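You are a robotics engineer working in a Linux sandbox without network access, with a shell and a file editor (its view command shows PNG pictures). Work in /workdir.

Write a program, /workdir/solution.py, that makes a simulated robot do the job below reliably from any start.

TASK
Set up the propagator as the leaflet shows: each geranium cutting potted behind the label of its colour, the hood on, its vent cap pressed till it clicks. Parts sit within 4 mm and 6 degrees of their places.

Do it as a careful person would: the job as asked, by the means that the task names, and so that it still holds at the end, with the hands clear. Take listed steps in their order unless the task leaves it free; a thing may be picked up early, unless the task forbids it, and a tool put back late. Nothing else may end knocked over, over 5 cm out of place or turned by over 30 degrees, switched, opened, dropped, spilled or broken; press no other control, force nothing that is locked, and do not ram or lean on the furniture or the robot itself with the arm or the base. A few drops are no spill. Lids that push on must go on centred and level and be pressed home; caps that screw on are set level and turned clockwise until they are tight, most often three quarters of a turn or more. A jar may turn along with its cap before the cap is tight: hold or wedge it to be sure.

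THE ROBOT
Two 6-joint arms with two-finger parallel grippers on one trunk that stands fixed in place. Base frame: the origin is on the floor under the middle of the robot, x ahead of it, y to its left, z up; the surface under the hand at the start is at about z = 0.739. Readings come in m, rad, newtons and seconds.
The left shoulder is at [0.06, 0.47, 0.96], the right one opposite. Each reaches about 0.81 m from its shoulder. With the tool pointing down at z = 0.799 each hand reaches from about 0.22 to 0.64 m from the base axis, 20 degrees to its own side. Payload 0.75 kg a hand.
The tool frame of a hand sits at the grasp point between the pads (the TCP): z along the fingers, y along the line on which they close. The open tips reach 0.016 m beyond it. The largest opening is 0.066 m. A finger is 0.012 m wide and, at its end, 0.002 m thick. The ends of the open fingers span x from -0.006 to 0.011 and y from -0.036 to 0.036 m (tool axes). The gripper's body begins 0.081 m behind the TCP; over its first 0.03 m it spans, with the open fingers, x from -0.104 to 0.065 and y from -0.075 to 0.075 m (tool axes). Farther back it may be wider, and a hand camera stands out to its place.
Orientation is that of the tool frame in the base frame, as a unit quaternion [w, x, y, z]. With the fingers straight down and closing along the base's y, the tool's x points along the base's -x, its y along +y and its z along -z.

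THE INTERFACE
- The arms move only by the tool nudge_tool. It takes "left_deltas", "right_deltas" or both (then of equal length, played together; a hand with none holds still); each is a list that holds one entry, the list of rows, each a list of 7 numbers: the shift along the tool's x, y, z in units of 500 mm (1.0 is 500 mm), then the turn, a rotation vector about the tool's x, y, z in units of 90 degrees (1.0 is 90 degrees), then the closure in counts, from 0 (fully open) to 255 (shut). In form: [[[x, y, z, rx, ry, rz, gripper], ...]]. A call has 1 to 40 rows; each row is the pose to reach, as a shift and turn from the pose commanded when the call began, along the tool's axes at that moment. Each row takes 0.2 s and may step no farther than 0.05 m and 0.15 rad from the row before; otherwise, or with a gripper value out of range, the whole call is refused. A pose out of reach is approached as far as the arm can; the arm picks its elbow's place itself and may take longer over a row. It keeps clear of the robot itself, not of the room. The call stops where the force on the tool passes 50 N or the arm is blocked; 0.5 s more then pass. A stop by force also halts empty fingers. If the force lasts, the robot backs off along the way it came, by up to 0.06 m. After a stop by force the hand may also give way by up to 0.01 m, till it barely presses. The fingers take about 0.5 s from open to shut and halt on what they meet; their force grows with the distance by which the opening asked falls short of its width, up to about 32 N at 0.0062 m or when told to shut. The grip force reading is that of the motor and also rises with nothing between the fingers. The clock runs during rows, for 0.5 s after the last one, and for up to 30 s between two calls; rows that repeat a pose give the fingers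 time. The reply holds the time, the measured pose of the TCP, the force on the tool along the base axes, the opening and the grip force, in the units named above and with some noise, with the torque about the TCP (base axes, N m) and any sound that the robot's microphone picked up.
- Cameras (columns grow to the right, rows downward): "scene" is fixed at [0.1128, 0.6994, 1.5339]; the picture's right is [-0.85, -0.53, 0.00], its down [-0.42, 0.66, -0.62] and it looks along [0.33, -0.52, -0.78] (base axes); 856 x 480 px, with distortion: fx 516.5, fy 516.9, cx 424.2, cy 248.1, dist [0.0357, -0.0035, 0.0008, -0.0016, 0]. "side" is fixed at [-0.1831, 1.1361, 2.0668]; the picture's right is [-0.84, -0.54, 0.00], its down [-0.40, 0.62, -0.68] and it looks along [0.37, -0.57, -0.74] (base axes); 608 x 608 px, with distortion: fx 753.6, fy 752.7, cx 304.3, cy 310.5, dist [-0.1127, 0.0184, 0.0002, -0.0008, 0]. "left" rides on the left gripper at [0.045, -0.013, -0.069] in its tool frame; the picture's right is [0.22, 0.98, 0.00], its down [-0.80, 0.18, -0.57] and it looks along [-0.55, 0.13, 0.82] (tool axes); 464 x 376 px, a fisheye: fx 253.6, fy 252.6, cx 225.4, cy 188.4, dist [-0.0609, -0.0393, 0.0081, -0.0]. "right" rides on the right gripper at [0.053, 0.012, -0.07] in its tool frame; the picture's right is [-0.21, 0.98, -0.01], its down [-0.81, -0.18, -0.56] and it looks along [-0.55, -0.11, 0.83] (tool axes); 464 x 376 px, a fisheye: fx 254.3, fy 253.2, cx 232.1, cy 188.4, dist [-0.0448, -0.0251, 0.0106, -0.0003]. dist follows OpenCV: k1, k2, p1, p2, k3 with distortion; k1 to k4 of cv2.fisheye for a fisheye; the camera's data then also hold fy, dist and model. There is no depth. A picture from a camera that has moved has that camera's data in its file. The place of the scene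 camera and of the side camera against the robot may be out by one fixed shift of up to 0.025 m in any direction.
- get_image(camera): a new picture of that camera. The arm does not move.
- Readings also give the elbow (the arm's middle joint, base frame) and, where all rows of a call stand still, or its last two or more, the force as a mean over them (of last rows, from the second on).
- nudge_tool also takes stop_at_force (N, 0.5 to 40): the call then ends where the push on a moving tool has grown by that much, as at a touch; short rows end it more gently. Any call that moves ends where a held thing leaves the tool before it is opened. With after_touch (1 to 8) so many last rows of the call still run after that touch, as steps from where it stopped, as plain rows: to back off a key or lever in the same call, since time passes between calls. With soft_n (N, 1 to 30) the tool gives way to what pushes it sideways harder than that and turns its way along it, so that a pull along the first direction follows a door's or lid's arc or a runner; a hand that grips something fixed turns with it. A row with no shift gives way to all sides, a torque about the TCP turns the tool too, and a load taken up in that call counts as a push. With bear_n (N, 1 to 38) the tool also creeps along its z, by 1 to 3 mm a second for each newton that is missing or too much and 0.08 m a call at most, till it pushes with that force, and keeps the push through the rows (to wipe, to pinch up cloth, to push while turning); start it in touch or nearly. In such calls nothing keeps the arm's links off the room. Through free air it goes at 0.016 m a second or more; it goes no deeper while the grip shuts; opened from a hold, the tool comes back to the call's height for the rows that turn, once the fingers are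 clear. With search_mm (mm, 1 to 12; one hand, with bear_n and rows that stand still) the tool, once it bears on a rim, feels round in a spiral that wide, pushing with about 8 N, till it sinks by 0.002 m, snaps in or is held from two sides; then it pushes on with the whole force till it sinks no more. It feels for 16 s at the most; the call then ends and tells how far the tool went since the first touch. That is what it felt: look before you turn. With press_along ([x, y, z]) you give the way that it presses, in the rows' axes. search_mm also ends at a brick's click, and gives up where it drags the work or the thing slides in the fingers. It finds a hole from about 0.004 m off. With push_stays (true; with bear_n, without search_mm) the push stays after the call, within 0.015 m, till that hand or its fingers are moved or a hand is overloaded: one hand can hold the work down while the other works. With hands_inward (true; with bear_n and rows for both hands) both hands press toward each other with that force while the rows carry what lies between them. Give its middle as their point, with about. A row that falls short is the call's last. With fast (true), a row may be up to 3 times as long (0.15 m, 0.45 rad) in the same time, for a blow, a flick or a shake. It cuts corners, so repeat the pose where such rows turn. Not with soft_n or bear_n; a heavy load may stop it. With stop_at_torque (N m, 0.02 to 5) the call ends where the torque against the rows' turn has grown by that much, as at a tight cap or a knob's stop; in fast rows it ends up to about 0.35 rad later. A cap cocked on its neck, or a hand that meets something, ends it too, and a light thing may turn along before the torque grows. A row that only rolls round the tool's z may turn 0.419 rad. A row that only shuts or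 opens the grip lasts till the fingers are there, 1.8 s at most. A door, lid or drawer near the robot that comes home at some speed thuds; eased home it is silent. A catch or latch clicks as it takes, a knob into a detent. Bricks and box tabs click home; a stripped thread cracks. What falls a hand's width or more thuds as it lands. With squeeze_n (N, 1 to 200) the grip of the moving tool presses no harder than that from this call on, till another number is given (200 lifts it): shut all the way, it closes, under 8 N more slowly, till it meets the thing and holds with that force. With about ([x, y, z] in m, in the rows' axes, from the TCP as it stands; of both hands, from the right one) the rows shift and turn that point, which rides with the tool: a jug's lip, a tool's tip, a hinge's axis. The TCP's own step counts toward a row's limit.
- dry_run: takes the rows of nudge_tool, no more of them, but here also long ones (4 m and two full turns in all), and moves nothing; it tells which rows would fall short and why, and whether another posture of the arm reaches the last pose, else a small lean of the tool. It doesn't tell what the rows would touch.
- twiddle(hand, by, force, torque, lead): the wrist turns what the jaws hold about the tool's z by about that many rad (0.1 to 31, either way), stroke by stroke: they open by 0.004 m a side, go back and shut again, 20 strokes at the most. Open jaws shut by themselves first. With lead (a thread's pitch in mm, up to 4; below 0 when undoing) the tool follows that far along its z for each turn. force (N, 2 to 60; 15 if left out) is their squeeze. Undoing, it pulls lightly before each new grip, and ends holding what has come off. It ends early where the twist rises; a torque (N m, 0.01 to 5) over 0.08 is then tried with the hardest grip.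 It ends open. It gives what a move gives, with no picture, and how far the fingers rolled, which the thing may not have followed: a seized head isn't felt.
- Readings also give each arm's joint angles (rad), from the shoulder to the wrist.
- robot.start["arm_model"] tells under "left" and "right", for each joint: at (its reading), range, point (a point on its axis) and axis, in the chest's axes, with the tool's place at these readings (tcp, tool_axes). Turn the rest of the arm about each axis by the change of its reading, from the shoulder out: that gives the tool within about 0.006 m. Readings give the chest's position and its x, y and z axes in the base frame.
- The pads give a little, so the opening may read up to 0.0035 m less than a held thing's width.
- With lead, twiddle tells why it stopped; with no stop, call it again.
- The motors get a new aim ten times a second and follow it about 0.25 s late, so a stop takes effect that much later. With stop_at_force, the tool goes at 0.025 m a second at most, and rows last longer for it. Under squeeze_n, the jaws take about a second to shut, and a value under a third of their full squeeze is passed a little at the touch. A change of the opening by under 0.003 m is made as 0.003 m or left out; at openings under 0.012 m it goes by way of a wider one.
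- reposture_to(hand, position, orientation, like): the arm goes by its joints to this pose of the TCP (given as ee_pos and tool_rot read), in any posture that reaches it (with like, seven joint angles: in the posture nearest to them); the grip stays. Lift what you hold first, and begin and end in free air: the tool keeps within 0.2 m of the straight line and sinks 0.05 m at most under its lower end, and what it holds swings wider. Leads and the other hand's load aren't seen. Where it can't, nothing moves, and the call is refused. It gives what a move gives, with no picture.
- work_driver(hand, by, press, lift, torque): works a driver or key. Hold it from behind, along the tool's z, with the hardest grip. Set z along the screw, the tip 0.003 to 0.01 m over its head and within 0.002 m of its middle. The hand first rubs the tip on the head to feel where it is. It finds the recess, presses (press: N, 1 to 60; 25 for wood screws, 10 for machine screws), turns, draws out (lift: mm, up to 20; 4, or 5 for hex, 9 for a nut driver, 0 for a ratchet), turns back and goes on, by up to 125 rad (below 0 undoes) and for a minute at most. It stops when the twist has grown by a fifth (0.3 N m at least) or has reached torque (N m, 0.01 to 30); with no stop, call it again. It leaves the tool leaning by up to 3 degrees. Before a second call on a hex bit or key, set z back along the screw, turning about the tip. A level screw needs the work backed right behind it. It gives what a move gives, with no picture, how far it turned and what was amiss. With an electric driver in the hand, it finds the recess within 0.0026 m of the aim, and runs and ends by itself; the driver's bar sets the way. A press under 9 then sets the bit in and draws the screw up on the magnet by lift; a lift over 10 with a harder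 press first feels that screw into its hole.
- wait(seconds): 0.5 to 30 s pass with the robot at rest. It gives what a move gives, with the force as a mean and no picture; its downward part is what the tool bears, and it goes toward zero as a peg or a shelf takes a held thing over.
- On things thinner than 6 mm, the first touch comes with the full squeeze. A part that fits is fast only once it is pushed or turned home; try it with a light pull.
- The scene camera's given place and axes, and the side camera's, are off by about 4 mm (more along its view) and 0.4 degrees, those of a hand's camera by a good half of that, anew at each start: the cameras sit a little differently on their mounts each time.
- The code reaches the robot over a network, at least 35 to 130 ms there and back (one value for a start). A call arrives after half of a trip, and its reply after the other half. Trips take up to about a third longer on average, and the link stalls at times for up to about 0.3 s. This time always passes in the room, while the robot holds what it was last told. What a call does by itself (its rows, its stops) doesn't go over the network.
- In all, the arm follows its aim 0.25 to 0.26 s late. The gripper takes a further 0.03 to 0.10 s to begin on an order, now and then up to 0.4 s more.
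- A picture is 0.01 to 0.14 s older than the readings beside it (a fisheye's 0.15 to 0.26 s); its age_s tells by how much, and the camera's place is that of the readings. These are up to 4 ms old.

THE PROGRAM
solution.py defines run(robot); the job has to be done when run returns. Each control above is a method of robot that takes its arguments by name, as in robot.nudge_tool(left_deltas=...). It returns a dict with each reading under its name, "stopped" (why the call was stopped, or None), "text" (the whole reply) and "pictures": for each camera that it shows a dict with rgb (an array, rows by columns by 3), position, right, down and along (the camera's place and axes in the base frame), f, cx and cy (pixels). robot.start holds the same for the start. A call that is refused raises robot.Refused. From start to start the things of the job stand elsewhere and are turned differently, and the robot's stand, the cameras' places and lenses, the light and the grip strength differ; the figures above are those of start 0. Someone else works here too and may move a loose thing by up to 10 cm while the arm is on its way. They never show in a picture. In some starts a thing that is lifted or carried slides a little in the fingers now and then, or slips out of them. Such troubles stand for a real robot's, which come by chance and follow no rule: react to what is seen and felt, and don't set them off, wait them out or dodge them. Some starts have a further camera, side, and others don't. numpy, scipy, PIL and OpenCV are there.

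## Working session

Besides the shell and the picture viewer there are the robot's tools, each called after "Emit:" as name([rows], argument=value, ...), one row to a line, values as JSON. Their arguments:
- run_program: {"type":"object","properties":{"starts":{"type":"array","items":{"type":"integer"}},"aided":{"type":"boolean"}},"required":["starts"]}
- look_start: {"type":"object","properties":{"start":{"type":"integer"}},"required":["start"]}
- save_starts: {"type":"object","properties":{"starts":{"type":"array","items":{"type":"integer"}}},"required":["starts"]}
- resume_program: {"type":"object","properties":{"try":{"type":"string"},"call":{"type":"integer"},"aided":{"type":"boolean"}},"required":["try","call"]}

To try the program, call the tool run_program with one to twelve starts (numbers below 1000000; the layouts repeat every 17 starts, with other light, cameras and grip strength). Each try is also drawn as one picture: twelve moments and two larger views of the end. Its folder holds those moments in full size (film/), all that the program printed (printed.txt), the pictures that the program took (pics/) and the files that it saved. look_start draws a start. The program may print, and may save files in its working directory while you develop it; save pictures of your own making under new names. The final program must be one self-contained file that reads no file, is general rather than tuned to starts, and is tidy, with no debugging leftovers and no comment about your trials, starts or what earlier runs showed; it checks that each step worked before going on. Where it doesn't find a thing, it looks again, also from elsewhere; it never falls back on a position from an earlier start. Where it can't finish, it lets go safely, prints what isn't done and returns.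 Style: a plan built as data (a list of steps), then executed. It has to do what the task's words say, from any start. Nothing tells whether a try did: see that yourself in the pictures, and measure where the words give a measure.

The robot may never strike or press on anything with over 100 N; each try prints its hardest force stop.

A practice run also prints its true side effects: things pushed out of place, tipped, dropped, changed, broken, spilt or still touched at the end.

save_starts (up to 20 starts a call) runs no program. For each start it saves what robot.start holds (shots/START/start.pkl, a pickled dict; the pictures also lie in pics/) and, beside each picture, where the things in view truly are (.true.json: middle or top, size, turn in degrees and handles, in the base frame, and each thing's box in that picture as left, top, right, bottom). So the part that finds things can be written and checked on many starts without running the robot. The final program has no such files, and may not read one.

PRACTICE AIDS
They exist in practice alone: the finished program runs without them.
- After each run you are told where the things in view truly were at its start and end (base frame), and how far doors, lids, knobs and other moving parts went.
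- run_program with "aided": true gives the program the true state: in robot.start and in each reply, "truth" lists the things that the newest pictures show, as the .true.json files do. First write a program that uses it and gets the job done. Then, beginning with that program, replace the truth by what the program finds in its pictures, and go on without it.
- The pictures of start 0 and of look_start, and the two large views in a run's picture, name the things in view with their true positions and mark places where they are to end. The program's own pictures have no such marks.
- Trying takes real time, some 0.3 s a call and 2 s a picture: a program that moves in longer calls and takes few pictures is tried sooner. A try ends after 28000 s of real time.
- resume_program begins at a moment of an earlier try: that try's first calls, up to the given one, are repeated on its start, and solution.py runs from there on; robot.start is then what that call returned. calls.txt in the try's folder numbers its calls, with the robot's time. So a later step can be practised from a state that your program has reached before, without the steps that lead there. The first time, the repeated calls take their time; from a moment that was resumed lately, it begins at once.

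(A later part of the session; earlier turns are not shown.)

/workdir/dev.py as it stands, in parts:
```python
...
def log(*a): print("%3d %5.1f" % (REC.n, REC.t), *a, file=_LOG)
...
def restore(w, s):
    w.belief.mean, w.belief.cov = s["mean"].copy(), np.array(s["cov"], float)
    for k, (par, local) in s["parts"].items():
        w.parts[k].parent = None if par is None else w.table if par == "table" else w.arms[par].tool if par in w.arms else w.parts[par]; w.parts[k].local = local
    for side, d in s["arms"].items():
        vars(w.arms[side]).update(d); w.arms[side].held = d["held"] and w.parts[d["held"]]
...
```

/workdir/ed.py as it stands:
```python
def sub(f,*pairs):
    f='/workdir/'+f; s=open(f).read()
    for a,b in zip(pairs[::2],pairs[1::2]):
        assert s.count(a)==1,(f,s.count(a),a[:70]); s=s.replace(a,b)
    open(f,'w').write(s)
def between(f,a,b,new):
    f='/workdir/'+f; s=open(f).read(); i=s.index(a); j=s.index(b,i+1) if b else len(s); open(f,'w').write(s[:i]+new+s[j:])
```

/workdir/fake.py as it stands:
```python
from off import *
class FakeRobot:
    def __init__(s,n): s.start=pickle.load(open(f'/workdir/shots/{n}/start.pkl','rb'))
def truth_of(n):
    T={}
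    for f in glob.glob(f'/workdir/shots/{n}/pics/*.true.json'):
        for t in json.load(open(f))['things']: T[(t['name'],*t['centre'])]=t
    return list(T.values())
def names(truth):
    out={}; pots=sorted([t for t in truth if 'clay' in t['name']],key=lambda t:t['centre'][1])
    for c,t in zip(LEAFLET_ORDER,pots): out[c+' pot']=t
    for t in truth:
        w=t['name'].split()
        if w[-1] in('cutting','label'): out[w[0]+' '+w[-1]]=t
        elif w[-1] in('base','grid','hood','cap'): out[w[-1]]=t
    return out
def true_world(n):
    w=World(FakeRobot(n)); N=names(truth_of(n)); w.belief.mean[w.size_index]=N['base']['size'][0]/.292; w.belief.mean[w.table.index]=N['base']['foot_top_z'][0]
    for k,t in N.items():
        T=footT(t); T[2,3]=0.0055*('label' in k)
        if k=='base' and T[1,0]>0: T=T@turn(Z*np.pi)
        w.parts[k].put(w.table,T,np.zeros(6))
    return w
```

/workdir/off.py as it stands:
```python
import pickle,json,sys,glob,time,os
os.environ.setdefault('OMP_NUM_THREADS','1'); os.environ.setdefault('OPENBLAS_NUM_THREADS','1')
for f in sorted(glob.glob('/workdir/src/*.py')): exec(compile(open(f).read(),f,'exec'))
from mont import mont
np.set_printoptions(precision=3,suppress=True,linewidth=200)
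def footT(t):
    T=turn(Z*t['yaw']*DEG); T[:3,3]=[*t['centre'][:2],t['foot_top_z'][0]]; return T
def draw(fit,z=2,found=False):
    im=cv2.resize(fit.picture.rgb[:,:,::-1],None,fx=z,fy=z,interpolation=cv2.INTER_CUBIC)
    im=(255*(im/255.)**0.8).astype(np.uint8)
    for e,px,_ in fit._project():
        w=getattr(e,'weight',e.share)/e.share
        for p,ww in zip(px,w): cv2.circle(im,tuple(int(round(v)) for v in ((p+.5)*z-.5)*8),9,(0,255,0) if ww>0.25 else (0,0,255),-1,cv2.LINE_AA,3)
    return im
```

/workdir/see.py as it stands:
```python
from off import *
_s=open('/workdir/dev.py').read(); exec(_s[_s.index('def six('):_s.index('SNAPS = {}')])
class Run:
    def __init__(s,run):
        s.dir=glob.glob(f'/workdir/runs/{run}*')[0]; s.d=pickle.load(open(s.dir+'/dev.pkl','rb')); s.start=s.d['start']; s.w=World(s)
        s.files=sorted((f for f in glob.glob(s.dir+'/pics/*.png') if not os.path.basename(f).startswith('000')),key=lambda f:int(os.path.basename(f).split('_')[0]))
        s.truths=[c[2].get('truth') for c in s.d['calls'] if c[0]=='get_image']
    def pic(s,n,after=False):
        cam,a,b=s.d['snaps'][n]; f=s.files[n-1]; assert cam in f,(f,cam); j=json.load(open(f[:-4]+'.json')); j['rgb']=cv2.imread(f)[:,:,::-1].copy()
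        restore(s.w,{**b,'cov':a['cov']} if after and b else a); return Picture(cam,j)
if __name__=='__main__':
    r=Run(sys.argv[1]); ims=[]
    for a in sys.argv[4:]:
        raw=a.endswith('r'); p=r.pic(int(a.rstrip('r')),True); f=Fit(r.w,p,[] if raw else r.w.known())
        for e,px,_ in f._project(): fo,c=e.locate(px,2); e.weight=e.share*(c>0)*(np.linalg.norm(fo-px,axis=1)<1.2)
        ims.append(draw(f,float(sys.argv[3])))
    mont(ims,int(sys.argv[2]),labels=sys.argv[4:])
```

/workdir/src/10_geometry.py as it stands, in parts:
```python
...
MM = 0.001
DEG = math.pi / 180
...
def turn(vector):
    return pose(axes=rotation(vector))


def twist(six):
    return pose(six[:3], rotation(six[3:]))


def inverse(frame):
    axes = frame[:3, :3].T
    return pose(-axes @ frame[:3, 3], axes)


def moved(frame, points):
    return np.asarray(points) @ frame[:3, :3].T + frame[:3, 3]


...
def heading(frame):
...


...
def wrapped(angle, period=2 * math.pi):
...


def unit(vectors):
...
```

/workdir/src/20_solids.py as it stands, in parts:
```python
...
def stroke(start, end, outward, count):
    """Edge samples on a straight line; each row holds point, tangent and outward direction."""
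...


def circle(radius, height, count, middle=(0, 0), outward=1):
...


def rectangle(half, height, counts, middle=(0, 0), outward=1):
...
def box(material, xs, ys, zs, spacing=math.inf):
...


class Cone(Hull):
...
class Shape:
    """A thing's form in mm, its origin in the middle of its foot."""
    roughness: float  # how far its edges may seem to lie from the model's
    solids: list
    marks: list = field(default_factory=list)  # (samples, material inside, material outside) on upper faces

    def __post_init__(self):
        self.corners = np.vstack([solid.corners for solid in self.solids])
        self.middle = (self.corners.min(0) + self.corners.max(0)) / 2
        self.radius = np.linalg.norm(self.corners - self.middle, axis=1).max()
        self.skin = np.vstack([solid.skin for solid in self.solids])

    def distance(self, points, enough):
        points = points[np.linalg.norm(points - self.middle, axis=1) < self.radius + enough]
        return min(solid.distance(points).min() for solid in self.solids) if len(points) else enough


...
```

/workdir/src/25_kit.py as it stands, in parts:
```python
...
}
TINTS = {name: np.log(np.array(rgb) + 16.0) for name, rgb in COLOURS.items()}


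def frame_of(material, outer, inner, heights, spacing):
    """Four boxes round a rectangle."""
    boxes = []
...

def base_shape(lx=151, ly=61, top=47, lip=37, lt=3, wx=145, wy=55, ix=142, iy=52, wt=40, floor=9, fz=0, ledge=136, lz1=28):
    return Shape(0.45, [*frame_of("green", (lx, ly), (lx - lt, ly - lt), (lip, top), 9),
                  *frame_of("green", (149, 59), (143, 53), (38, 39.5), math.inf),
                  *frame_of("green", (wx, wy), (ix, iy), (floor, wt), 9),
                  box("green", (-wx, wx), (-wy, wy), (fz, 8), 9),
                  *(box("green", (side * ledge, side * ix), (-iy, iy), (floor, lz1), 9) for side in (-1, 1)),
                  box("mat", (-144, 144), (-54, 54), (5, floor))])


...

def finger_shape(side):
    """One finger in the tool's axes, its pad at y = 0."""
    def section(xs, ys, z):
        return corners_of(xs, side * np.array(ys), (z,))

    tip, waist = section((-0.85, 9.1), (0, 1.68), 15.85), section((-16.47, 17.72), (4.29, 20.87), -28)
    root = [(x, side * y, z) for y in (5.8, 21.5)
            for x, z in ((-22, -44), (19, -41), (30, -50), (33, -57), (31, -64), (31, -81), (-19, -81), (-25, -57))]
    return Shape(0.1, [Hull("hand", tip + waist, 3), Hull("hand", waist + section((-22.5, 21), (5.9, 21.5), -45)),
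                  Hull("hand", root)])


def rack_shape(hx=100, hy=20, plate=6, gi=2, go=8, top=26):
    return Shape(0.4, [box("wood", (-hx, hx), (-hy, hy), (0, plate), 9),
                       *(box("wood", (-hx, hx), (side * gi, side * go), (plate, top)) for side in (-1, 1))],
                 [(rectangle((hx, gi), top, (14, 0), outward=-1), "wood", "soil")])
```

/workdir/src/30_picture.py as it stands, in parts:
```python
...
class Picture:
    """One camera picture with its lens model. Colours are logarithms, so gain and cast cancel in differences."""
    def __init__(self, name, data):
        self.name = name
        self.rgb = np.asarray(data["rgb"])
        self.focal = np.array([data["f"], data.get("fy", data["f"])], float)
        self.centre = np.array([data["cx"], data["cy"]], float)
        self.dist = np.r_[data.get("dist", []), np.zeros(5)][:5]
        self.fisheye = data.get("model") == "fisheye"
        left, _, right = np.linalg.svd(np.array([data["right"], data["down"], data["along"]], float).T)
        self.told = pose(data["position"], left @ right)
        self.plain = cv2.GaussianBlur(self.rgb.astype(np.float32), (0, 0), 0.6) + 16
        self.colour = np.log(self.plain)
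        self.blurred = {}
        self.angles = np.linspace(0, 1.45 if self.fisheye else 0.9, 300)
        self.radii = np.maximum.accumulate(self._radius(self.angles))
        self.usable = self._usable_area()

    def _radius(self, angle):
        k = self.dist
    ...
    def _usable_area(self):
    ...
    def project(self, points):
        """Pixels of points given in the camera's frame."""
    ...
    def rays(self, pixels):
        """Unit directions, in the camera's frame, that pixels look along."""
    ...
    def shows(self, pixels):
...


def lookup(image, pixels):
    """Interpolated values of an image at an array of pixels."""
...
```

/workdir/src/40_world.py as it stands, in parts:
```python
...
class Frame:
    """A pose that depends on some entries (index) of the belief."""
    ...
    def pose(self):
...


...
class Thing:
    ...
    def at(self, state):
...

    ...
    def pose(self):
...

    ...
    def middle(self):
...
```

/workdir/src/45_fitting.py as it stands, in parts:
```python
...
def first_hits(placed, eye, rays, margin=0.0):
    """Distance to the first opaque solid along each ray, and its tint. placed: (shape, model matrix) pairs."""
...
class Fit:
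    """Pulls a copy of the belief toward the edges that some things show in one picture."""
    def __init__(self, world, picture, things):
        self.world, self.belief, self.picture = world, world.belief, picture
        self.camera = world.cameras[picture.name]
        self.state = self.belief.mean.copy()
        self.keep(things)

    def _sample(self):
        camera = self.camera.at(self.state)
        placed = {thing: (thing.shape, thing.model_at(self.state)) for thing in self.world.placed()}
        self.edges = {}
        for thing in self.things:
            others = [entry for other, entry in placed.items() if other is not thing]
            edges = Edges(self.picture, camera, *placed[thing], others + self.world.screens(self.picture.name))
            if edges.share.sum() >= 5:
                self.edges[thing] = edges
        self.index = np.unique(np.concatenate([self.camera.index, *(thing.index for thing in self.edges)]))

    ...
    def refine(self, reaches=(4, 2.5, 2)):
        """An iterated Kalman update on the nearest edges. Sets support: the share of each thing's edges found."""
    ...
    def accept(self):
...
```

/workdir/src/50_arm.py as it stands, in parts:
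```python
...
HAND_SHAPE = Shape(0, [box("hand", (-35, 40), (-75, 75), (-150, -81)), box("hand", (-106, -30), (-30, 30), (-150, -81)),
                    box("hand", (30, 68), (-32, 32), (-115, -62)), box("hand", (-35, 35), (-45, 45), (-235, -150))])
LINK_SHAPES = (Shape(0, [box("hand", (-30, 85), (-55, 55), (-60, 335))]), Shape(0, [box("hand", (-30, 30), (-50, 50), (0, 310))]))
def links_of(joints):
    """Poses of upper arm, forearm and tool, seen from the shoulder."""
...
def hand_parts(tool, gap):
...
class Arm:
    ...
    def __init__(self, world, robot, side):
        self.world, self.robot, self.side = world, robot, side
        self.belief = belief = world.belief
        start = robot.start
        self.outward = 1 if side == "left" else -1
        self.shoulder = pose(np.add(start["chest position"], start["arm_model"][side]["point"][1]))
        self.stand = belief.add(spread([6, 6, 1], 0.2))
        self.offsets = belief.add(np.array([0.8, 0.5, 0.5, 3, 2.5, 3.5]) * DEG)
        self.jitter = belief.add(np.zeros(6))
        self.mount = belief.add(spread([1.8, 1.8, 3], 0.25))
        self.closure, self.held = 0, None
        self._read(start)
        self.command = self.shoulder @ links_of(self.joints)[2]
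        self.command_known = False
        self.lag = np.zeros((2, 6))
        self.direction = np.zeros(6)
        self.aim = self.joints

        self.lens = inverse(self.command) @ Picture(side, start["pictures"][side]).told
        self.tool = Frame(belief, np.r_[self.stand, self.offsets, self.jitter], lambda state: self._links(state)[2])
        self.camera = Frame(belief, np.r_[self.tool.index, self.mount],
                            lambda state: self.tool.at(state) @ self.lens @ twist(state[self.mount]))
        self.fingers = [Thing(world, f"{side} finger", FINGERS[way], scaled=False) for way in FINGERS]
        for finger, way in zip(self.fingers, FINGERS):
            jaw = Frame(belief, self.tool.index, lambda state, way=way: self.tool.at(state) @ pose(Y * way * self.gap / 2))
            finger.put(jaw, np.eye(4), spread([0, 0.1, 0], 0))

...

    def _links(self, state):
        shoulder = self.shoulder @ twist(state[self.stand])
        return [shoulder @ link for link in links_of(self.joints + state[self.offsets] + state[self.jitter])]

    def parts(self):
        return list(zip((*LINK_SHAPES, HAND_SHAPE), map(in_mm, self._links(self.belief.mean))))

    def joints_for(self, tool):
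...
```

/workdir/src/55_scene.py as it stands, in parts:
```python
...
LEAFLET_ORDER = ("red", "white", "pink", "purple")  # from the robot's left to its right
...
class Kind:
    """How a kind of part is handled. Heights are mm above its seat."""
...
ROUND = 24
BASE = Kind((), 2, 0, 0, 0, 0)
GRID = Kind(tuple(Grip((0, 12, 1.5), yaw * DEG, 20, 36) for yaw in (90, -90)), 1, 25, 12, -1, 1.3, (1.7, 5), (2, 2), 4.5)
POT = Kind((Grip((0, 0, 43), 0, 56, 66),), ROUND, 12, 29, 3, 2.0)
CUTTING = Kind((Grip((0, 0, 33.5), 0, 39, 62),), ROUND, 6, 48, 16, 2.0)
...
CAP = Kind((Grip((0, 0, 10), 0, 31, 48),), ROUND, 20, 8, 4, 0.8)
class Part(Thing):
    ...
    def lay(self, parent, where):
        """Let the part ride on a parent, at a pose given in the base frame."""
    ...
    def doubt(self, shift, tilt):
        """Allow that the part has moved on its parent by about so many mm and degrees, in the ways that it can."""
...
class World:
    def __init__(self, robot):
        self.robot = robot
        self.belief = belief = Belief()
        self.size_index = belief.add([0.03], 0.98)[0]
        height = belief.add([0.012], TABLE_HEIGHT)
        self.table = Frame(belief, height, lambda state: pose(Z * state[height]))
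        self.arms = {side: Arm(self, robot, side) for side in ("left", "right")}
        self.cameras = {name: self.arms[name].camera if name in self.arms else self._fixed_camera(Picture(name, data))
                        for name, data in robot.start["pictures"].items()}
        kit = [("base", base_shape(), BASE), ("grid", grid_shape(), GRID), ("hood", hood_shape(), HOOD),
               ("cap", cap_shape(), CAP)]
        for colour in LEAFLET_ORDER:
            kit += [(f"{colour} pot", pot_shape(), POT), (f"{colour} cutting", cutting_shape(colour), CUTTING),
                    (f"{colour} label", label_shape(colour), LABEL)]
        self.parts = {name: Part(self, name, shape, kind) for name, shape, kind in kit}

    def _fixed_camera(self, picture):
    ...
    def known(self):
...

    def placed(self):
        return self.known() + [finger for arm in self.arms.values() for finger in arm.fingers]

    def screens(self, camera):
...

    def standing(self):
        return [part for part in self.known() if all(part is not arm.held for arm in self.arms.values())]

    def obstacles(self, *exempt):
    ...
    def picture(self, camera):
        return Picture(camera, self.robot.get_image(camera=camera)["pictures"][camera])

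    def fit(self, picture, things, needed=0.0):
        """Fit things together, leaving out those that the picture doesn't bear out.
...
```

View /workdir/v/a.png

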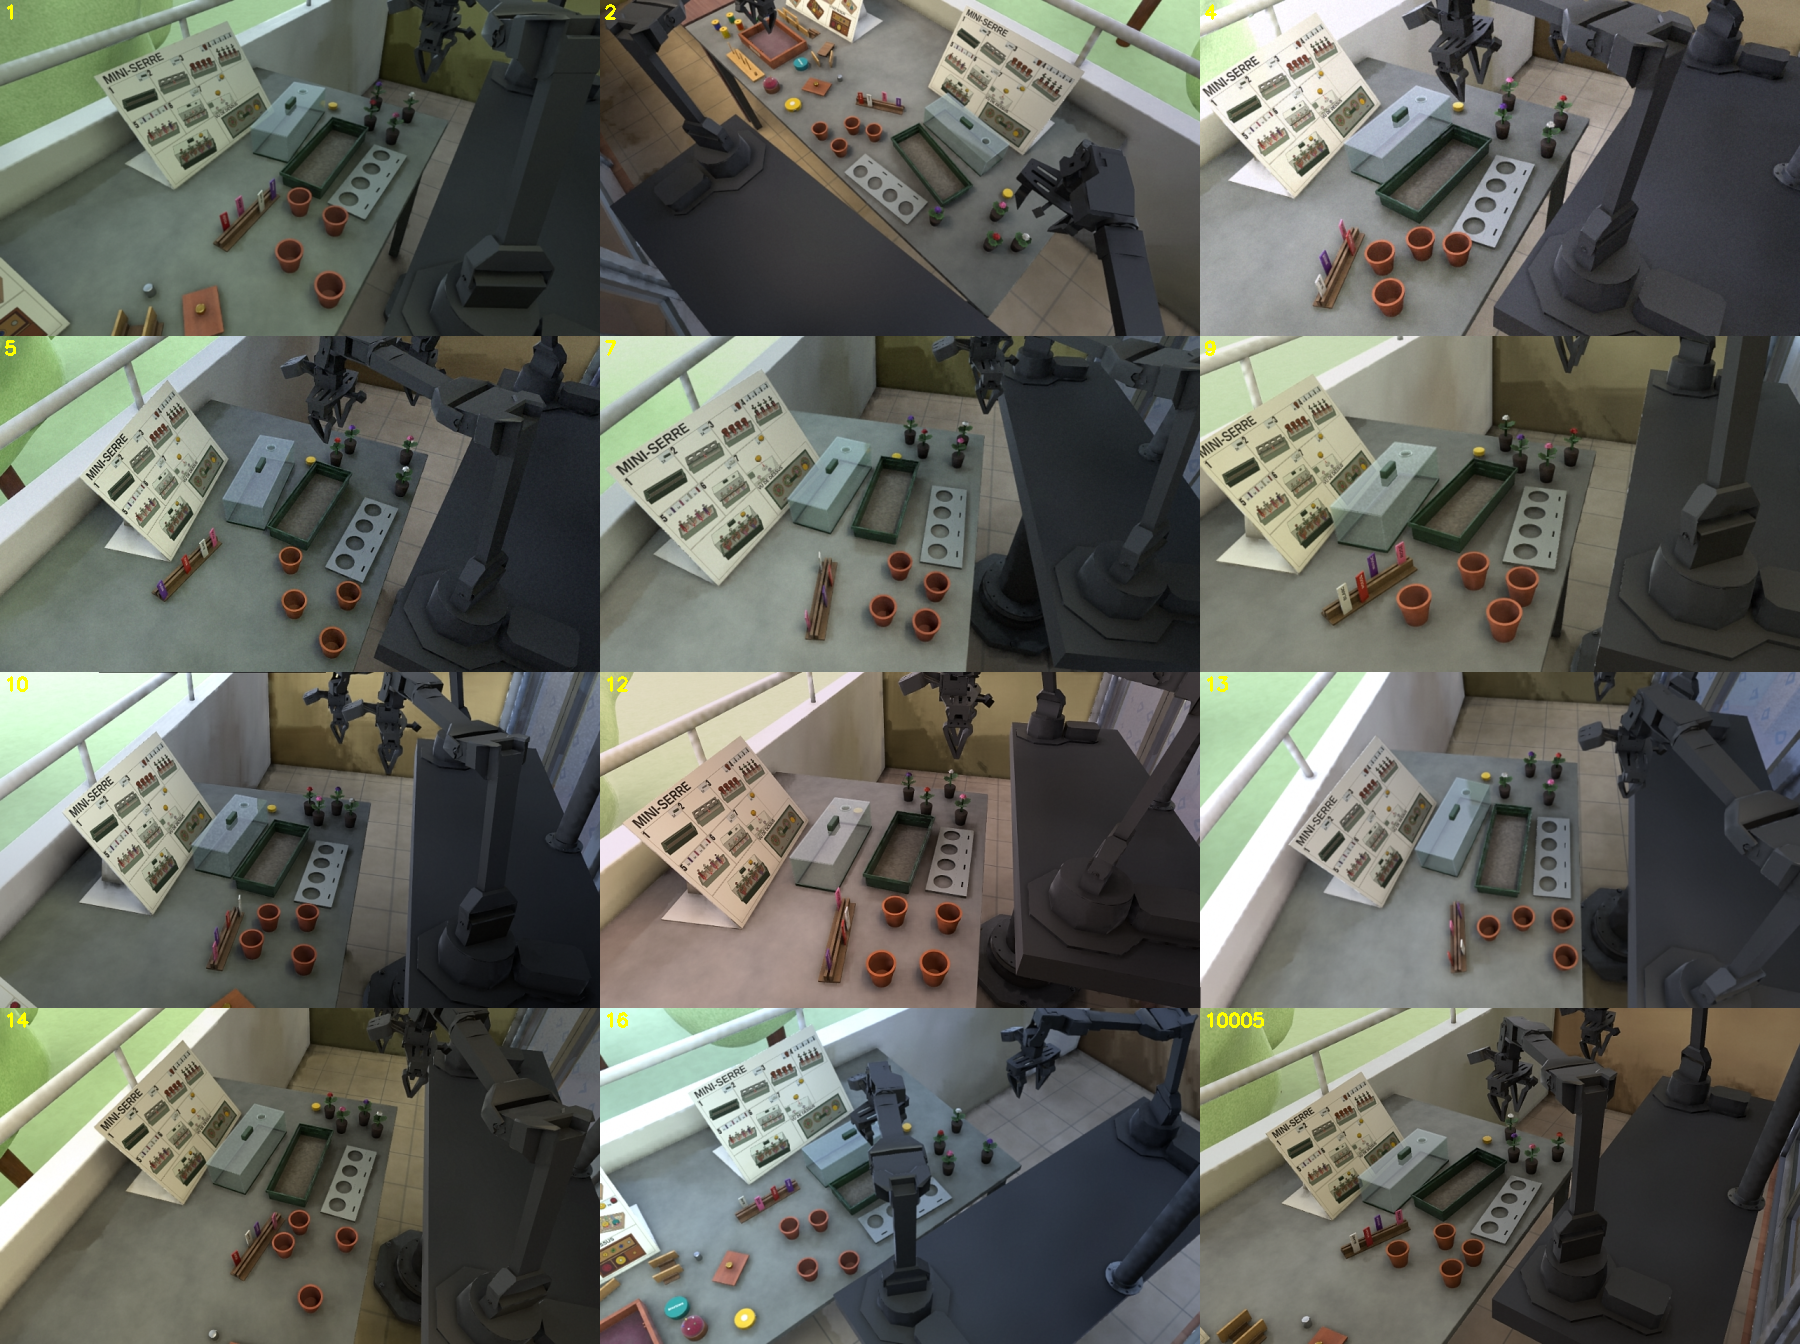

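```bash
cd /workdir && sed -i 's#/.292#/.302#' fake.py && cat > t11.py <<'E'
from fake import *
from see import Run
S={}
PTS={'base':('green',rectangle((144,54),35,(6,2))[:,:3]),'grid':('grid',stroke((-120,-22,8),(120,-22,8),Z,8)[:,:3]),'hood':('handle',[(-12,0,108),(12,0,108)]),'cap':('yellow',circle(5,14,3)[:,:3])}
def collect(w,p,tag):
    C=inverse(w.cameras[p.name].pose); g=np.stack(np.meshgrid(np.arange(.3,.7,.01),np.arange(-.2,.6,.01),[w.table.pose[2,3]]),-1).reshape(-1,3)
    eye=inverse(C)[:3,3]; hands=w.screens(p.name)+[(f.shape,f.model) for a in w.arms.values() for f in a.fingers]
    def vis(P,others):
        px=p.project(moved(C,P)); return px[p.shows(px)&(first_hits(others,eye,unit(P-eye),5)[0]>np.linalg.norm(P-eye,axis=1))&((px[:,1]<250)|(not p.fisheye))]
    px=vis(g,hands)
    if len(px)<300: return
    ref=np.median(lookup(p.plain,px),0)-16
    for k,t in w.parts.items():
        if t.parent is not w.table: continue
        c=k.split()[0]
        items=[PTS[k]] if k in PTS else [('clay',circle(20,45,6)[:,:3])] if 'pot' in k else [(c+'F',[(0,0,96)]),('soil',circle(7,20,4)[:,:3])] if 'cutt' in k else [(c+'L',[(-4,0,57),(4,0,50),(0,0,35)])]
        for m,P in items:
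            px=vis(moved(t.model,np.array(P,float)),hands+w.obstacles(t))
            if len(px):
                d=np.log((lookup(p.plain,px)-16)/ref+0.125)-np.log(1.125); u=d@[1,-.5,-.5]; v=d@[0,.866,-.866]
                S.setdefault(m,{}).setdefault(tag,[]).extend(np.c_[(np.degrees(np.arctan2(v,u))+150)%360-150,np.hypot(u,v),d.mean(1)])
for n in os.listdir('shots'):
    w=true_world(n)
    for t in w.known(): t.doubt(0.4,0.4)
    for cam in ('scene','side'):
        p=Picture(cam,w.robot.start['pictures'][cam])
        if (w.fit(p,w.known(),0.5) or 0)>0.5: collect(w,p,cam)
for run in ('008_start0','009_start6','010_start11','011_start3','012_start8'):
    r=Run(run)
    for n in range(2,11):
        p=r.pic(n,True); collect(r.w,p,'hand')
for m in sorted(S):
    print('%-8s'%m,*[tag[:2]+' h%d/%d/%d c%.2f/%.2f/%.2f b%.1f/%.1f/%.1f |'%tuple(np.percentile(v,[7,50,93],axis=0).T.ravel()) for tag,v in S[m].items() if tag!='side'])
E
python3 t11.py
```

```text
clay     sc h8/17/26 c0.55/0.67/0.92 b-1.0/-0.6/0.1 | ha h11/20/25 c0.50/0.64/0.84 b-1.1/-0.7/0.0 |
green    sc h113/141/171 c0.12/0.19/0.29 b-1.2/-0.7/-0.3 | ha h124/150/179 c0.16/0.22/0.28 b-1.0/-0.6/-0.1 |
grid     sc h-147/-137/207 c0.05/0.08/0.11 b0.2/0.3/0.4 | ha h-147/-133/206 c0.02/0.08/0.13 b0.2/0.4/0.5 |
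handle   sc h145/166/179 c0.14/0.18/0.22 b-0.5/-0.1/0.1 | ha h132/132/132 c0.17/0.17/0.17 b-0.3/-0.3/-0.3 |
pinkF    sc h-42/-36/-27 c0.47/0.52/0.59 b-0.1/0.2/0.4 | ha h-41/-36/-30 c0.45/0.57/0.64 b-0.2/0.2/0.3 |
pinkL    sc h-33/-24/-10 c0.37/0.52/0.63 b-0.4/-0.0/0.4 | ha h-36/-25/-21 c0.42/0.51/0.58 b-0.5/-0.2/0.2 |
purpleF  sc h-94/-91/-85 c0.56/0.64/0.72 b-0.4/-0.3/-0.1 | ha h-92/-87/-85 c0.65/0.70/0.72 b-0.3/-0.2/-0.0 |
purpleL  sc h-91/-78/-63 c0.25/0.38/0.57 b-0.4/-0.1/0.2 | ha h-94/-84/-78 c0.23/0.46/0.57 b-0.3/-0.1/0.2 |
redF     sc h-7/0/8 c0.79/0.93/1.08 b-0.8/-0.6/-0.3 | ha h-5/1/9 c0.88/0.96/1.08 b-0.5/-0.4/-0.2 |
redL     sc h-3/4/13 c0.53/0.69/1.09 b-0.6/-0.2/0.1 | ha h1/5/8 c0.53/0.73/0.98 b-0.6/-0.3/-0.2 |
soil     sc h-13/13/32 c0.08/0.13/0.22 b-1.4/-1.0/-0.7 | ha h-2/22/115 c0.09/0.16/0.36 b-1.2/-0.7/-0.4 |
whiteF   sc h-131/-81/202 c0.02/0.04/0.07 b0.1/0.4/0.6 | ha h-123/-110/-55 c0.01/0.04/0.05 b0.3/0.5/0.6 |
whiteL   sc h-100/28/49 c0.02/0.07/0.15 b0.0/0.3/0.7 | ha h-129/53/106 c0.05/0.06/0.07 b-0.2/0.2/0.7 |
yellow   sc h46/51/60 c0.19/0.74/1.05 b0.2/0.3/0.6 | ha h48/50/74 c0.40/0.78/0.94 b0.1/0.3/0.7 |
```

```bash
cd /workdir && python3 - <<'E'
from ed import *
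sub('src/20_solids.py','''on upper faces
''','''on upper faces
    swatches: list = field(default_factory=list)  # (shade, samples that have it, samples nearby that don't)
''')
between('src/25_kit.py','def base_shape','def finger_shape','''def base_shape():
    solids = [*frame_of("green", (151, 61), (148, 58), (37, 47), 9),
              *frame_of("green", (149, 59), (143, 53), (38, 39.5), math.inf),
              *frame_of("green", (145, 55), (142, 52), (9, 40), 9),
              *(box("green", (side * 136, side * 142), (-52, 52), (9, 28), 9) for side in (-1, 1)),
              box("green", (-145, 145), (-55, 55), (0, 8), 9), box("mat", (-144, 144), (-54, 54), (5, 9))]
    around = np.vstack([rectangle((110, 12), 30, (8, 0)), rectangle((185, 90), 30, (6, 3))])
    return Shape(0.45, solids, swatches=[("green", rectangle((145, 55), 30, (10, 5)), around)])


def grid_shape():
    marks = [(rectangle((141, 51), 8, (30, 14)), "grid", "shade")]
    plate, around = [rectangle((134, 44), 8, (10, 4))], [rectangle((152, 62), 8, (6, 4))]
    for x in PLACES:
        marks.append((circle(24.1, 8, 20, (x, POT_ROW), -1), "grid", "shade"))
        marks.append((rectangle((9.5, 2), 8, (5, 1), (x, LABEL_ROW), -1), "grid", "slot"))
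        plate.append(circle(3, 8, 2, (x, -22)))
        around.append(circle(15, 8, 6, (x, POT_ROW)))
    return Shape(0.08, [box("grid", (-141, 141), (-51, 51), (0, 8))], marks, [("pale", np.vstack(plate), np.vstack(around))])


def pot_shape():
    solids = [Cone("clay", (18.7, 27.8), (0, 47.5), (20, 5)), Cone("clay", (28.5, 28.5), (47.5, 52), (32, 1))]
    return Shape(0.3, solids, [(circle(23.5, 52, 24, outward=-1), "clay", "hollow")],
                 [("clay", np.vstack([circle(22, 48, 10), circle(13, 8, 5)]), np.vstack([circle(40, 48, 10), circle(34, 8, 6)]))])


def cutting_shape(colour):
    solids = [Cone("soil", (14.4, 19.8), (0, 40.6), (24, 6)), Cone("leaf", (4, 4), (40.6, 92)),
              Cone("leaf", (21, 26), (57, 79)), Cone(colour, (11, 9), (92, 101))]
    return Shape(0.4, solids, swatches=[(colour, circle(3, 96, 4), circle(20, 96, 8)),
                                        ("dark", np.vstack([circle(9, 8, 5), circle(12, 30, 5)]), circle(36, 18, 10))])


def label_shape(colour):
    face = np.vstack([stroke((-8, 0, z), (8, 0, z), Z, 3) for z in (30, 42, 54, 59)])
    return Shape(0.12, [box(colour, (-8.9, 8.9), (-1.45, 1.45), (0, 62), 4.2)],
                 swatches=[(colour, face, np.vstack([circle(18, 42, 8), circle(3, 74, 2)]))])


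def hood_shape():
    solids = [*frame_of("band", (146.3, 56.3), (145.6, 55.6), (0, 7.8), 11),
              box("clear", (-146, 146), (-56, 56), (7.8, 96), 13), box("green", (-24, 24), (-6.8, 6.8), (96.6, 114.7), 4)]
    return Shape(0.5, solids, [(circle(10.5, 96, 20, (VENT, 0), -1), "clear", "shade")],
                 [("green", stroke((-22, 0, 108), (22, 0, 108), Z, 5), rectangle((40, 24), 108, (4, 2))),
                  ("clear", rectangle((134, 46), 96, (10, 4)), rectangle((165, 75), 96, (10, 4)))])


def cap_shape():
    solids = [Cone("yellow", (8.4, 8.4), (0, 7.3), (16, 1)), Cone("yellow", (15.5, 15.5), (7.3, 17.4), (28, 2))]
    return Shape(0.35, solids, swatches=[("yellow", circle(10, 13, 8), circle(25, 13, 10))])


def rack_shape():
    rails = [box("wood", (-100, 100), (side * 2, side * 8), (RACK_PLATE, 26)) for side in (-1, 1)]
    return Shape(0.4, [box("wood", (-100, 100), (-20, 20), (0, RACK_PLATE), 9), *rails],
                 [(rectangle((100, 2), 26, (14, 0), outward=-1), "wood", "soil")],
                 [("wood", rectangle((94, 14), 6, (12, 2)), rectangle((112, 36), 6, (8, 4)))])


''')
between('src/25_kit.py','def rack_shape(hx',None,'')
sub('src/25_kit.py','''COLOURS.items()}
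''','''COLOURS.items()}

PLACES = (-102, -34, 34, 102)  # along the grid, from left to right
POT_ROW, LABEL_ROW, VENT, RACK_PLATE = 12, -37, 90, 6
''')
sub('src/30_picture.py','''        self.usable = self._usable_area()
''','''        self.usable = self._usable_area()
        self.camera, self.screens = None, []
''')
sub('src/45_fitting.py','world.cameras[picture.name]','picture.camera','for thing in self.world.placed()}','for thing in (*self.world.known(), *self.things)}',
'others + self.world.screens(self.picture.name))','others + self.picture.screens * thing.scaled)')
sub('src/50_arm.py','''        self.tool = Frame(belief, np.r_[self.stand, self.offsets, self.jitter], lambda state: self._links(state)[2])
        self.camera = Frame(belief, np.r_[self.tool.index, self.mount],
                            lambda state: self.tool.at(state) @ self.lens @ twist(state[self.mount]))
''','''        self.tool = Frame(belief, np.r_[self.stand, self.offsets, self.jitter], lambda state: self._links(state, self.joints)[2])
''','''    def _links(self, state):''','''    def _links(self, state, joints):''','links_of(self.joints + state[self.offsets] +','links_of(joints + state[self.offsets] +',
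'''    def parts(self):
        return list(zip((*LINK_SHAPES, HAND_SHAPE), map(in_mm, self._links(self.belief.mean))))
''','''    def camera(self):
        joints = self.joints
        return Frame(self.belief, np.r_[self.tool.index, self.mount],
                     lambda state: self._links(state, joints)[2] @ self.lens @ twist(state[self.mount]))

    def screens(self, camera):
        """The arm's parts that can hide things from a camera."""
        *links, tool = self._links(self.belief.mean, self.joints)
        parts = [*zip(LINK_SHAPES, map(in_mm, links)), *hand_parts(tool, self.gap)]
        return parts[-2:] if camera == self.side else parts
''')
between('src/55_scene.py','    def placed(self)','    def standing','')
sub('src/55_scene.py','''        self.cameras = {name: self.arms[name].camera if name in self.arms else self._fixed_camera(Picture(name, data))
                        for name, data in robot.start["pictures"].items()}
''','''        self.fixed_cameras = {name: self._fixed_camera(Picture(name, data))
                              for name, data in robot.start["pictures"].items() if name not in self.arms}
''','''        return Picture(camera, self.robot.get_image(camera=camera)["pictures"][camera])
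''','''        return self.situate(Picture(camera, self.robot.get_image(camera=camera)["pictures"][camera]))

    def situate(self, picture):
        picture.camera = self.fixed_cameras.get(picture.name) or self.arms[picture.name].camera()
        picture.screens = [part for arm in self.arms.values() for part in arm.screens(picture.name)]
        return picture
''','("cap", cap_shape(), CAP)]','("cap", cap_shape(), CAP), ("rack", rack_shape(), RACK)]','BASE = Kind((), 2, 0, 0, 0, 0)\n','BASE = Kind((), 2, 0, 0, 0, 0)\nRACK = Kind((), 2, 0, 0, 0, 0, visibility=0.4)\n')
sub('see.py','return Picture(cam,j)','return s.w.situate(Picture(cam,j))')
sub('dev.py','''    w.belief.mean, w.belief.cov = s["mean"].copy(), np.array(s["cov"], float)''','''    k = len(w.belief.mean) - len(s["mean"]); w.belief.mean, w.belief.cov = np.pad(s["mean"], (0, k)), np.pad(np.array(s["cov"], float), (0, k))''')
E
cat > src/60_survey.py <<'E'
# ---------------------------------------------------------------- finding things by their colours

# Ranges of hue (degrees), chroma and brightness, all taken against the grey of the table.
ANY = (-999, 999)
SHADES = {
    "clay": ((9, 29), (0.45, 9), ANY), "red": ((-10, 11), (0.42, 9), ANY), "pink": ((-48, -12), (0.3, 9), ANY),
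    "purple": ((-108, -58), (0.22, 9), ANY), "white": (ANY, (-1, 0.18), (0.1, 9)), "yellow": ((42, 70), (0.3, 9), (0, 9)),
    "green": ((108, 183), (0.1, 9), (-9, 0.1)), "wood": ((22, 52), (0.22, 0.62), (-9, 0.2)),
    "dark": (ANY, (-1, 0.6), (-9, -0.5)), "pale": (ANY, (-1, 0.18), (0.15, 9)), "clear": (ANY, (-1, 0.3), (0.1, 9)),
}
SOFTNESS = (7, 0.08, 0.4)
CELL = 3 * MM
MAP_CORNER, MAP_CELLS = np.array([0.17, -0.5]), (230, 460)
CONVINCING = 0.22


class View:
    """A picture made ready for looking up colours at points in the room."""

    def __init__(self, world, picture):
        self.picture, self.camera = picture, picture.camera.pose
        rows, columns = picture.rgb.shape[:2]
        pixels = np.stack(np.meshgrid(np.arange(0, columns, 4), np.arange(0, rows, 4)), -1)
        self.rays = picture.rays(pixels) @ self.camera[:3, :3].T
        self.depth = np.where(picture.shows(pixels), 9.0, 0).astype(np.float32)
        self.hide(picture.screens, 6)
        spots = np.stack(np.meshgrid(np.arange(0.3, 0.7, 0.01), np.arange(-0.2, 0.6, 0.01), world.table.pose[2, 3]), -1)
        pixels, seen = self.locate(spots.reshape(-1, 3))
        grey = np.median(lookup(picture.plain, pixels[seen]) if seen.sum() > 100 else picture.plain[picture.usable > 0], 0)
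        colour = np.log(((picture.plain - 16) / np.maximum(grey - 16, 1) + 0.125) / 1.125)
        warm, green = colour @ [1, -0.5, -0.5], colour @ [0, 0.866, -0.866]
        self.features = ((np.degrees(np.arctan2(green, warm)) + 150) % 360 - 150, np.hypot(warm, green), colour.mean(2))

    def hide(self, placed, margin):
        hits = first_hits(placed, self.camera[:3, 3], self.rays.reshape(-1, 3), margin)[0]
        self.depth = np.minimum(self.depth, hits.reshape(self.depth.shape)).astype(np.float32)

    def locate(self, points):
        """Pixels of points, and whether nothing known hides them."""
        local = moved(inverse(self.camera), points)
        pixels = self.picture.project(local)
        columns, rows = np.clip(np.round(pixels / 4), 0, np.array(self.depth.shape[::-1]) - 1).astype(int).T
        return pixels, self.depth[rows, columns] > np.linalg.norm(local, axis=-1)

    def likeness(self, shade):
        result = 1
        for feature, (low, high), soft in zip(self.features, SHADES[shade], SOFTNESS):
            result = result * np.clip(np.minimum(feature - low, high - feature) / soft + 0.5, 0, 1)
        return result.astype(np.float32)


class Survey:
    """Slides a part's swatches over maps of the table that tell, level by level, where the pictures agree on a shade."""

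    def __init__(self, world, pictures, known):
        self.world = world
        self.views = [View(world, picture) for picture in pictures]
        self.likeness, self.layers = {}, {}
        self.allow_for(known)

    def allow_for(self, parts):
        self.layers.clear()
        for view in self.views:
            view.hide([(part.shape, part.model) for part in parts], 1.5)

    def evidence(self, shade, points):
        if shade not in self.likeness:
            self.likeness[shade] = [view.likeness(shade) for view in self.views]
        total = count = 0
        for view, likeness in zip(self.views, self.likeness[shade]):
            pixels, seen = view.locate(points)
            total, count = total + lookup(likeness, pixels) * seen, count + seen
        return total / np.maximum(count, min(len(self.views), 2.5))

    def layer(self, shade, level):
        if (shade, level) not in self.layers:
            cells = np.indices(MAP_CELLS).reshape(2, -1).T * CELL + MAP_CORNER
            points = np.c_[cells, np.full(len(cells), self.world.table.pose[2, 3] + level * 2 * CELL)]
            self.layers[shade, level] = np.pad(self.evidence(shade, points).reshape(MAP_CELLS).astype(np.float32), 80)
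        return self.layers[shade, level]

    def _mean_map(self, shade, points):
        total = 0
        for x, y, level in np.round(points / [CELL, CELL, 2 * CELL]).astype(int) + [80, 80, 0]:
            total = total + self.layer(shade, level)[x:x + MAP_CELLS[0], y:y + MAP_CELLS[1]]
        return total / len(points)

    def search(self, part, rests):
        """The best score and pose for a part that rests on the table in one of these ways."""
        world, best = self.world, (-1.0, None)
        cells = np.moveaxis(np.indices(MAP_CELLS), 0, 2) * CELL + MAP_CORNER
        base = world.parts["base"]
        remoteness = np.maximum(0, np.linalg.norm(cells - base.middle[:2], axis=2) - 0.42) * 2 if base.parent else 0
        for rest in rests:
            arc = 2 * math.pi / (part.kind.turns if abs(rest[2, 2]) > 0.99 else 1)
            for yaw in np.arange(0, arc, min(15 * DEG, 9 / part.shape.radius)):
                place = turn(Z * yaw) @ pose(rest[:3, 3] * world.size, rest[:3, :3])
                score = np.min([self._mean_map(shade, moved(place, inside[:, :3] * MM * world.size))
                                - self._mean_map(shade, moved(place, outside[:, :3] * MM * world.size))
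                                for shade, inside, outside in part.shape.swatches], 0) - remoteness
                peak = np.unravel_index(score.argmax(), score.shape)
                if score[peak] > best[0]:
                    best = score[peak], world.table.pose @ pose([*cells[peak], 0]) @ place
        return best

    def score(self, part):
        """How well the pictures show a part where it is believed to be."""
        return min(self.evidence(shade, moved(part.model, inside[:, :3])).mean()
                   - self.evidence(shade, moved(part.model, outside[:, :3])).mean()
                   for shade, inside, outside in part.shape.swatches)


E
cat > t12.py <<'E'
from fake import *
def err(w,N,k):
    p=w.parts[k]; c=[t for n,t in N.items() if n==k or ('pot' in k and 'pot' in n)]
    if not c: return 0,0
    t=min(c,key=lambda t:np.linalg.norm(p.middle[:2]-G-t['centre'][:2]))
    return np.linalg.norm(p.middle[:2]-G-t['centre'][:2])/MM, 0 if p.kind.turns==ROUND else abs(wrapped(heading(p.pose)/DEG-t['yaw'],360/p.kind.turns))
S={}
for n in sys.argv[1:]:
    w=World(FakeRobot(n)); N=names(truth_of(n)); P=w.parts; t0=time.time(); out=[]
    pics=[w.situate(Picture(c,w.robot.start['pictures'][c])) for c in ('scene','side')]
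    s=Survey(w,pics[:1],[]); R={}
    for k in ['base','grid']+[c+' pot' for c in LEAFLET_ORDER]:
        sc,T=s.search(P[k],[np.eye(4)]); P[k].lay(w.table,T); P[k].doubt(5,3); s.allow_for([P[k]]); R[k]=sc
    f=Fit(w,pics[0],w.known()).search()
    for p in w.known(): p.doubt(40,15)
    f.refine().accept(); sup=min(f.support.values()); s2=w.fit(pics[1],w.known(),0.5)
    s=Survey(w,pics,w.known())
    for k in ['hood','rack','cap']+[c+x for x in (' cutting',' label') for c in ('purple','pink','red','white')]:
        sc,T=s.search(P[k],[pose(Z*.006*('label' in k))]); P[k].lay(w.table,T); s.allow_for([P[k]]); R[k]=sc
    G=P['base'].middle[:2]-N['base']['centre'][:2]
    for k,sc in R.items():
        e,a=err(w,N,k); bad=e>12 or a>(25 if 'label' in k else 6); S.setdefault(k,[]).append(sc if not bad else np.nan)
        if bad or sc<0.25: out.append('%s %.2f e%d a%d;'%(k,sc,e,a))
    print(n,'%.2f %.2f'%(sup,s2 or 0),*out,flush=True)
print(time.time()-t0,*[k+' %.2f/%.2f'%tuple(np.nanpercentile(v,[0,50])) for k,v in S.items()])
E
L=($(ls shots)); (python3 t12.py ${L[@]:0:18} > /tmp/a.txt 2>&1 &  python3 t12.py ${L[@]:18} > /tmp/b.txt 2>&1; wait); cat /tmp/a.txt /tmp/b.txt
```

```text
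0 0.97 0.98 hood 0.65 e14 a3; cap 0.98 e12 a0; purple cutting 0.50 e13 a0; pink cutting 0.36 e16 a0; red label 0.93 e6 a29; white label 0.72 e262 a11;
1 0.85 0.97 cap 0.96 e14 a0; purple cutting 0.71 e20 a0; red cutting 0.75 e15 a0; white cutting 0.43 e18 a0; purple label 0.87 e8 a47; pink label 0.90 e10 a53; white label 0.74 e338 a18;
10 0.96 0.96 pink label 0.50 e9 a57; white label 0.70 e368 a4;
100006 0.36 0.98 pink cutting 0.50 e12 a0; red cutting 0.50 e13 a0; red label 0.94 e4 a29; white label 0.63 e388 a21;
10005 0.99 0.95 hood 0.46 e7 a178; white label 0.61 e376 a1;
1026 0.80 0.97 hood 0.34 e18 a176; red label 0.29 e4 a36; white label 0.59 e363 a38;
107 0.90 0.99 hood 0.54 e3 a177; cap 0.61 e19 a0; pink cutting 0.15 e217 a0; white cutting 0.30 e463 a0; purple label 0.75 e15 a21; pink label 0.88 e15 a36; red label 0.66 e16 a26; white label 0.69 e249 a19;
11 0.85 0.93 hood 0.61 e12 a2; cap 0.15 e24 a0; purple cutting 0.60 e12 a0; pink cutting 0.35 e19 a0; purple label 0.85 e4 a44; red label 0.81 e9 a32; white label 0.63 e393 a5;
12 0.90 0.99 cap 0.09 e354 a0; purple label 0.84 e14 a35; white label 0.65 e444 a21;
123456 0.24 0.93 red pot 0.22 e2 a0; white pot 0.19 e2 a0; pink pot 0.18 e246 a0; purple pot 0.15 e2 a0; rack 0.24 e0 a0; red label 0.85 e2 a70; white label 0.65 e503 a40;
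13 0.95 0.99 hood 0.63 e12 a2; cap 1.00 e14 a0; red cutting 0.43 e14 a0; pink label 0.81 e3 a29; white label 0.77 e312 a1;
14 0.91 0.97 hood 0.48 e7 a177; white cutting 0.45 e580 a0; white label 0.67 e280 a31;
15 0.97 0.96 hood 0.58 e8 a177; cap 0.83 e13 a0; red label 0.49 e9 a42; white label 0.66 e341 a31;
16 0.37 0.68 grid 0.40 e491 a167; red label 0.87 e3 a32; white label 0.65 e536 a9;
17 0.88 0.96 hood 0.44 e10 a178; red label 0.68 e2 a29; white label 0.62 e259 a4;
2 0.68 0.85 grid 0.72 e14 a0; white pot 0.86 e12 a0; hood 0.69 e23 a178; cap 0.50 e18 a0; purple cutting 0.88 e13 a0; pink cutting 0.90 e15 a0; red cutting 0.77 e14 a0; white cutting 0.46 e24 a0; red label 0.27 e10 a35; white label 0.60 e464 a40;
200001 0.38 0.59 grid 0.37 e413 a13; red pot 0.75 e18 a0; white pot 0.74 e21 a0; purple pot 0.47 e16 a0; pink label 0.86 e5 a31; red label 0.47 e16 a88; white label 0.70 e345 a1;
20002 0.90 0.98 hood 0.59 e9 a179; white cutting 0.23 e598 a0; purple label 0.85 e11 a55; white label 0.77 e267 a4;
numpy/lib/_nanfunctions_impl.py:1406: RuntimeWarning: All-NaN slice encountered
  return _nanquantile_unchecked(
2.398996591567993 base 0.38/0.89 grid 0.41/0.72 red pot 0.22/0.87 white pot 0.19/0.86 pink pot 0.49/0.85 purple pot 0.15/0.83 hood 0.36/0.53 rack 0.24/0.60 cap 0.45/0.95 purple cutting 0.35/0.68 pink cutting 0.35/0.65 red cutting 0.31/0.62 white cutting 0.36/0.59 purple label 0.41/0.83 pink label 0.42/0.85 red label 0.58/0.75 white label nan/nan
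2030 0.97 0.98 hood 0.31 e11 a178; pink label 0.81 e3 a28; white label 0.60 e349 a2;
3 0.76 0.98 hood 0.64 e12 a0; cap 0.79 e12 a0; white cutting 0.31 e658 a0; purple label 0.38 e19 a73; pink label 0.85 e8 a42; red label 0.70 e7 a73; white label 0.72 e330 a54;
35 0.80 0.94 hood 0.64 e9 a178; red label 0.42 e2 a32;
4 0.90 0.99 hood 0.32 e6 a176; pink cutting 0.35 e14 a0; red cutting 0.19 e664 a0; purple label 0.46 e12 a64; pink label 0.34 e4 a59; red label 0.41 e5 a56; white label 0.65 e652 a39;
5 0.85 0.92 white label 0.67 e303 a11;
500001 0.85 0.96 purple label 0.87 e5 a28; white label 0.72 e372 a31;
50008 0.20 0.52 grid 0.44 e496 a171; purple pot 0.43 e21 a0; hood 0.57 e8 a178; purple label 0.88 e12 a0; white label 0.76 e485 a35;
5006 0.88 0.96 hood 0.64 e15 a3; purple cutting 0.60 e13 a0; red label 0.34 e4 a34; white label 0.78 e305 a8;
53 0.13 0.68 grid 0.45 e289 a7; purple label 0.75 e2 a36; pink label 0.83 e5 a26; white label 0.63 e436 a10;
6 0.85 0.90 hood 0.47 e15 a176; purple cutting 0.10 e669 a0; red cutting 0.11 e488 a0; purple label 0.12 e31 a46; white label 0.71 e335 a38;
654321 0.94 0.98 hood 0.59 e12 a178; white cutting 0.49 e603 a0; purple label 0.87 e0 a29; pink label 0.82 e0 a38; red label 0.64 e1 a34; white label 0.74 e482 a8;
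7 0.98 0.98 hood 0.60 e12 a2; cap 0.94 e12 a0; white cutting 0.40 e684 a0; purple label 0.50 e12 a8; pink label 0.64 e19 a2; white label 0.67 e286 a13;
700007 0.25 0.52 grid 0.41 e343 a3; hood 0.50 e12 a0; purple label 0.81 e3 a37; pink label 0.84 e2 a32; red label 0.42 e3 a57; white label 0.76 e425 a31;
71 0.91 0.96 cap 0.98 e15 a0; purple cutting 0.25 e617 a0; white cutting 0.38 e19 a0; pink label 0.66 e17 a63; red label 0.41 e60 a77; white label 0.74 e334 a54;
8 0.92 0.91 rack 0.24 e0 a0; purple label 0.87 e5 a29; pink label 0.93 e4 a38; white label 0.75 e393 a38;
89 0.92 0.90 hood 0.53 e11 a177; purple label 0.53 e2 a34; white label 0.64 e651 a39;
9 0.93 0.90 purple label 0.42 e7 a38; pink label 0.44 e13 a38; red label 0.24 e7 a40; white label 0.66 e435 a1;
900013 0.22 0.63 grid 0.47 e486 a175; pink pot 0.43 e48 a0; pink label 0.46 e2 a54; red label 0.92 e0 a32; white label 0.56 e326 a9;
999999 0.95 0.98 hood 0.73 e12 a3; pink label 0.70 e3 a38; red label 0.56 e71 a34; white label 0.77 e331 a38;
2.582408905029297 base 0.60/0.88 grid 0.65/0.84 red pot 0.70/0.87 white pot 0.63/0.83 pink pot 0.55/0.81 purple pot 0.30/0.81 hood 0.40/0.55 rack 0.24/0.62 cap 0.49/0.92 purple cutting 0.36/0.71 pink cutting 0.41/0.73 red cutting 0.41/0.75 white cutting 0.37/0.61 purple label 0.25/0.74 pink label 0.50/0.90 red label 0.51/0.74 white label 0.64/0.64
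```

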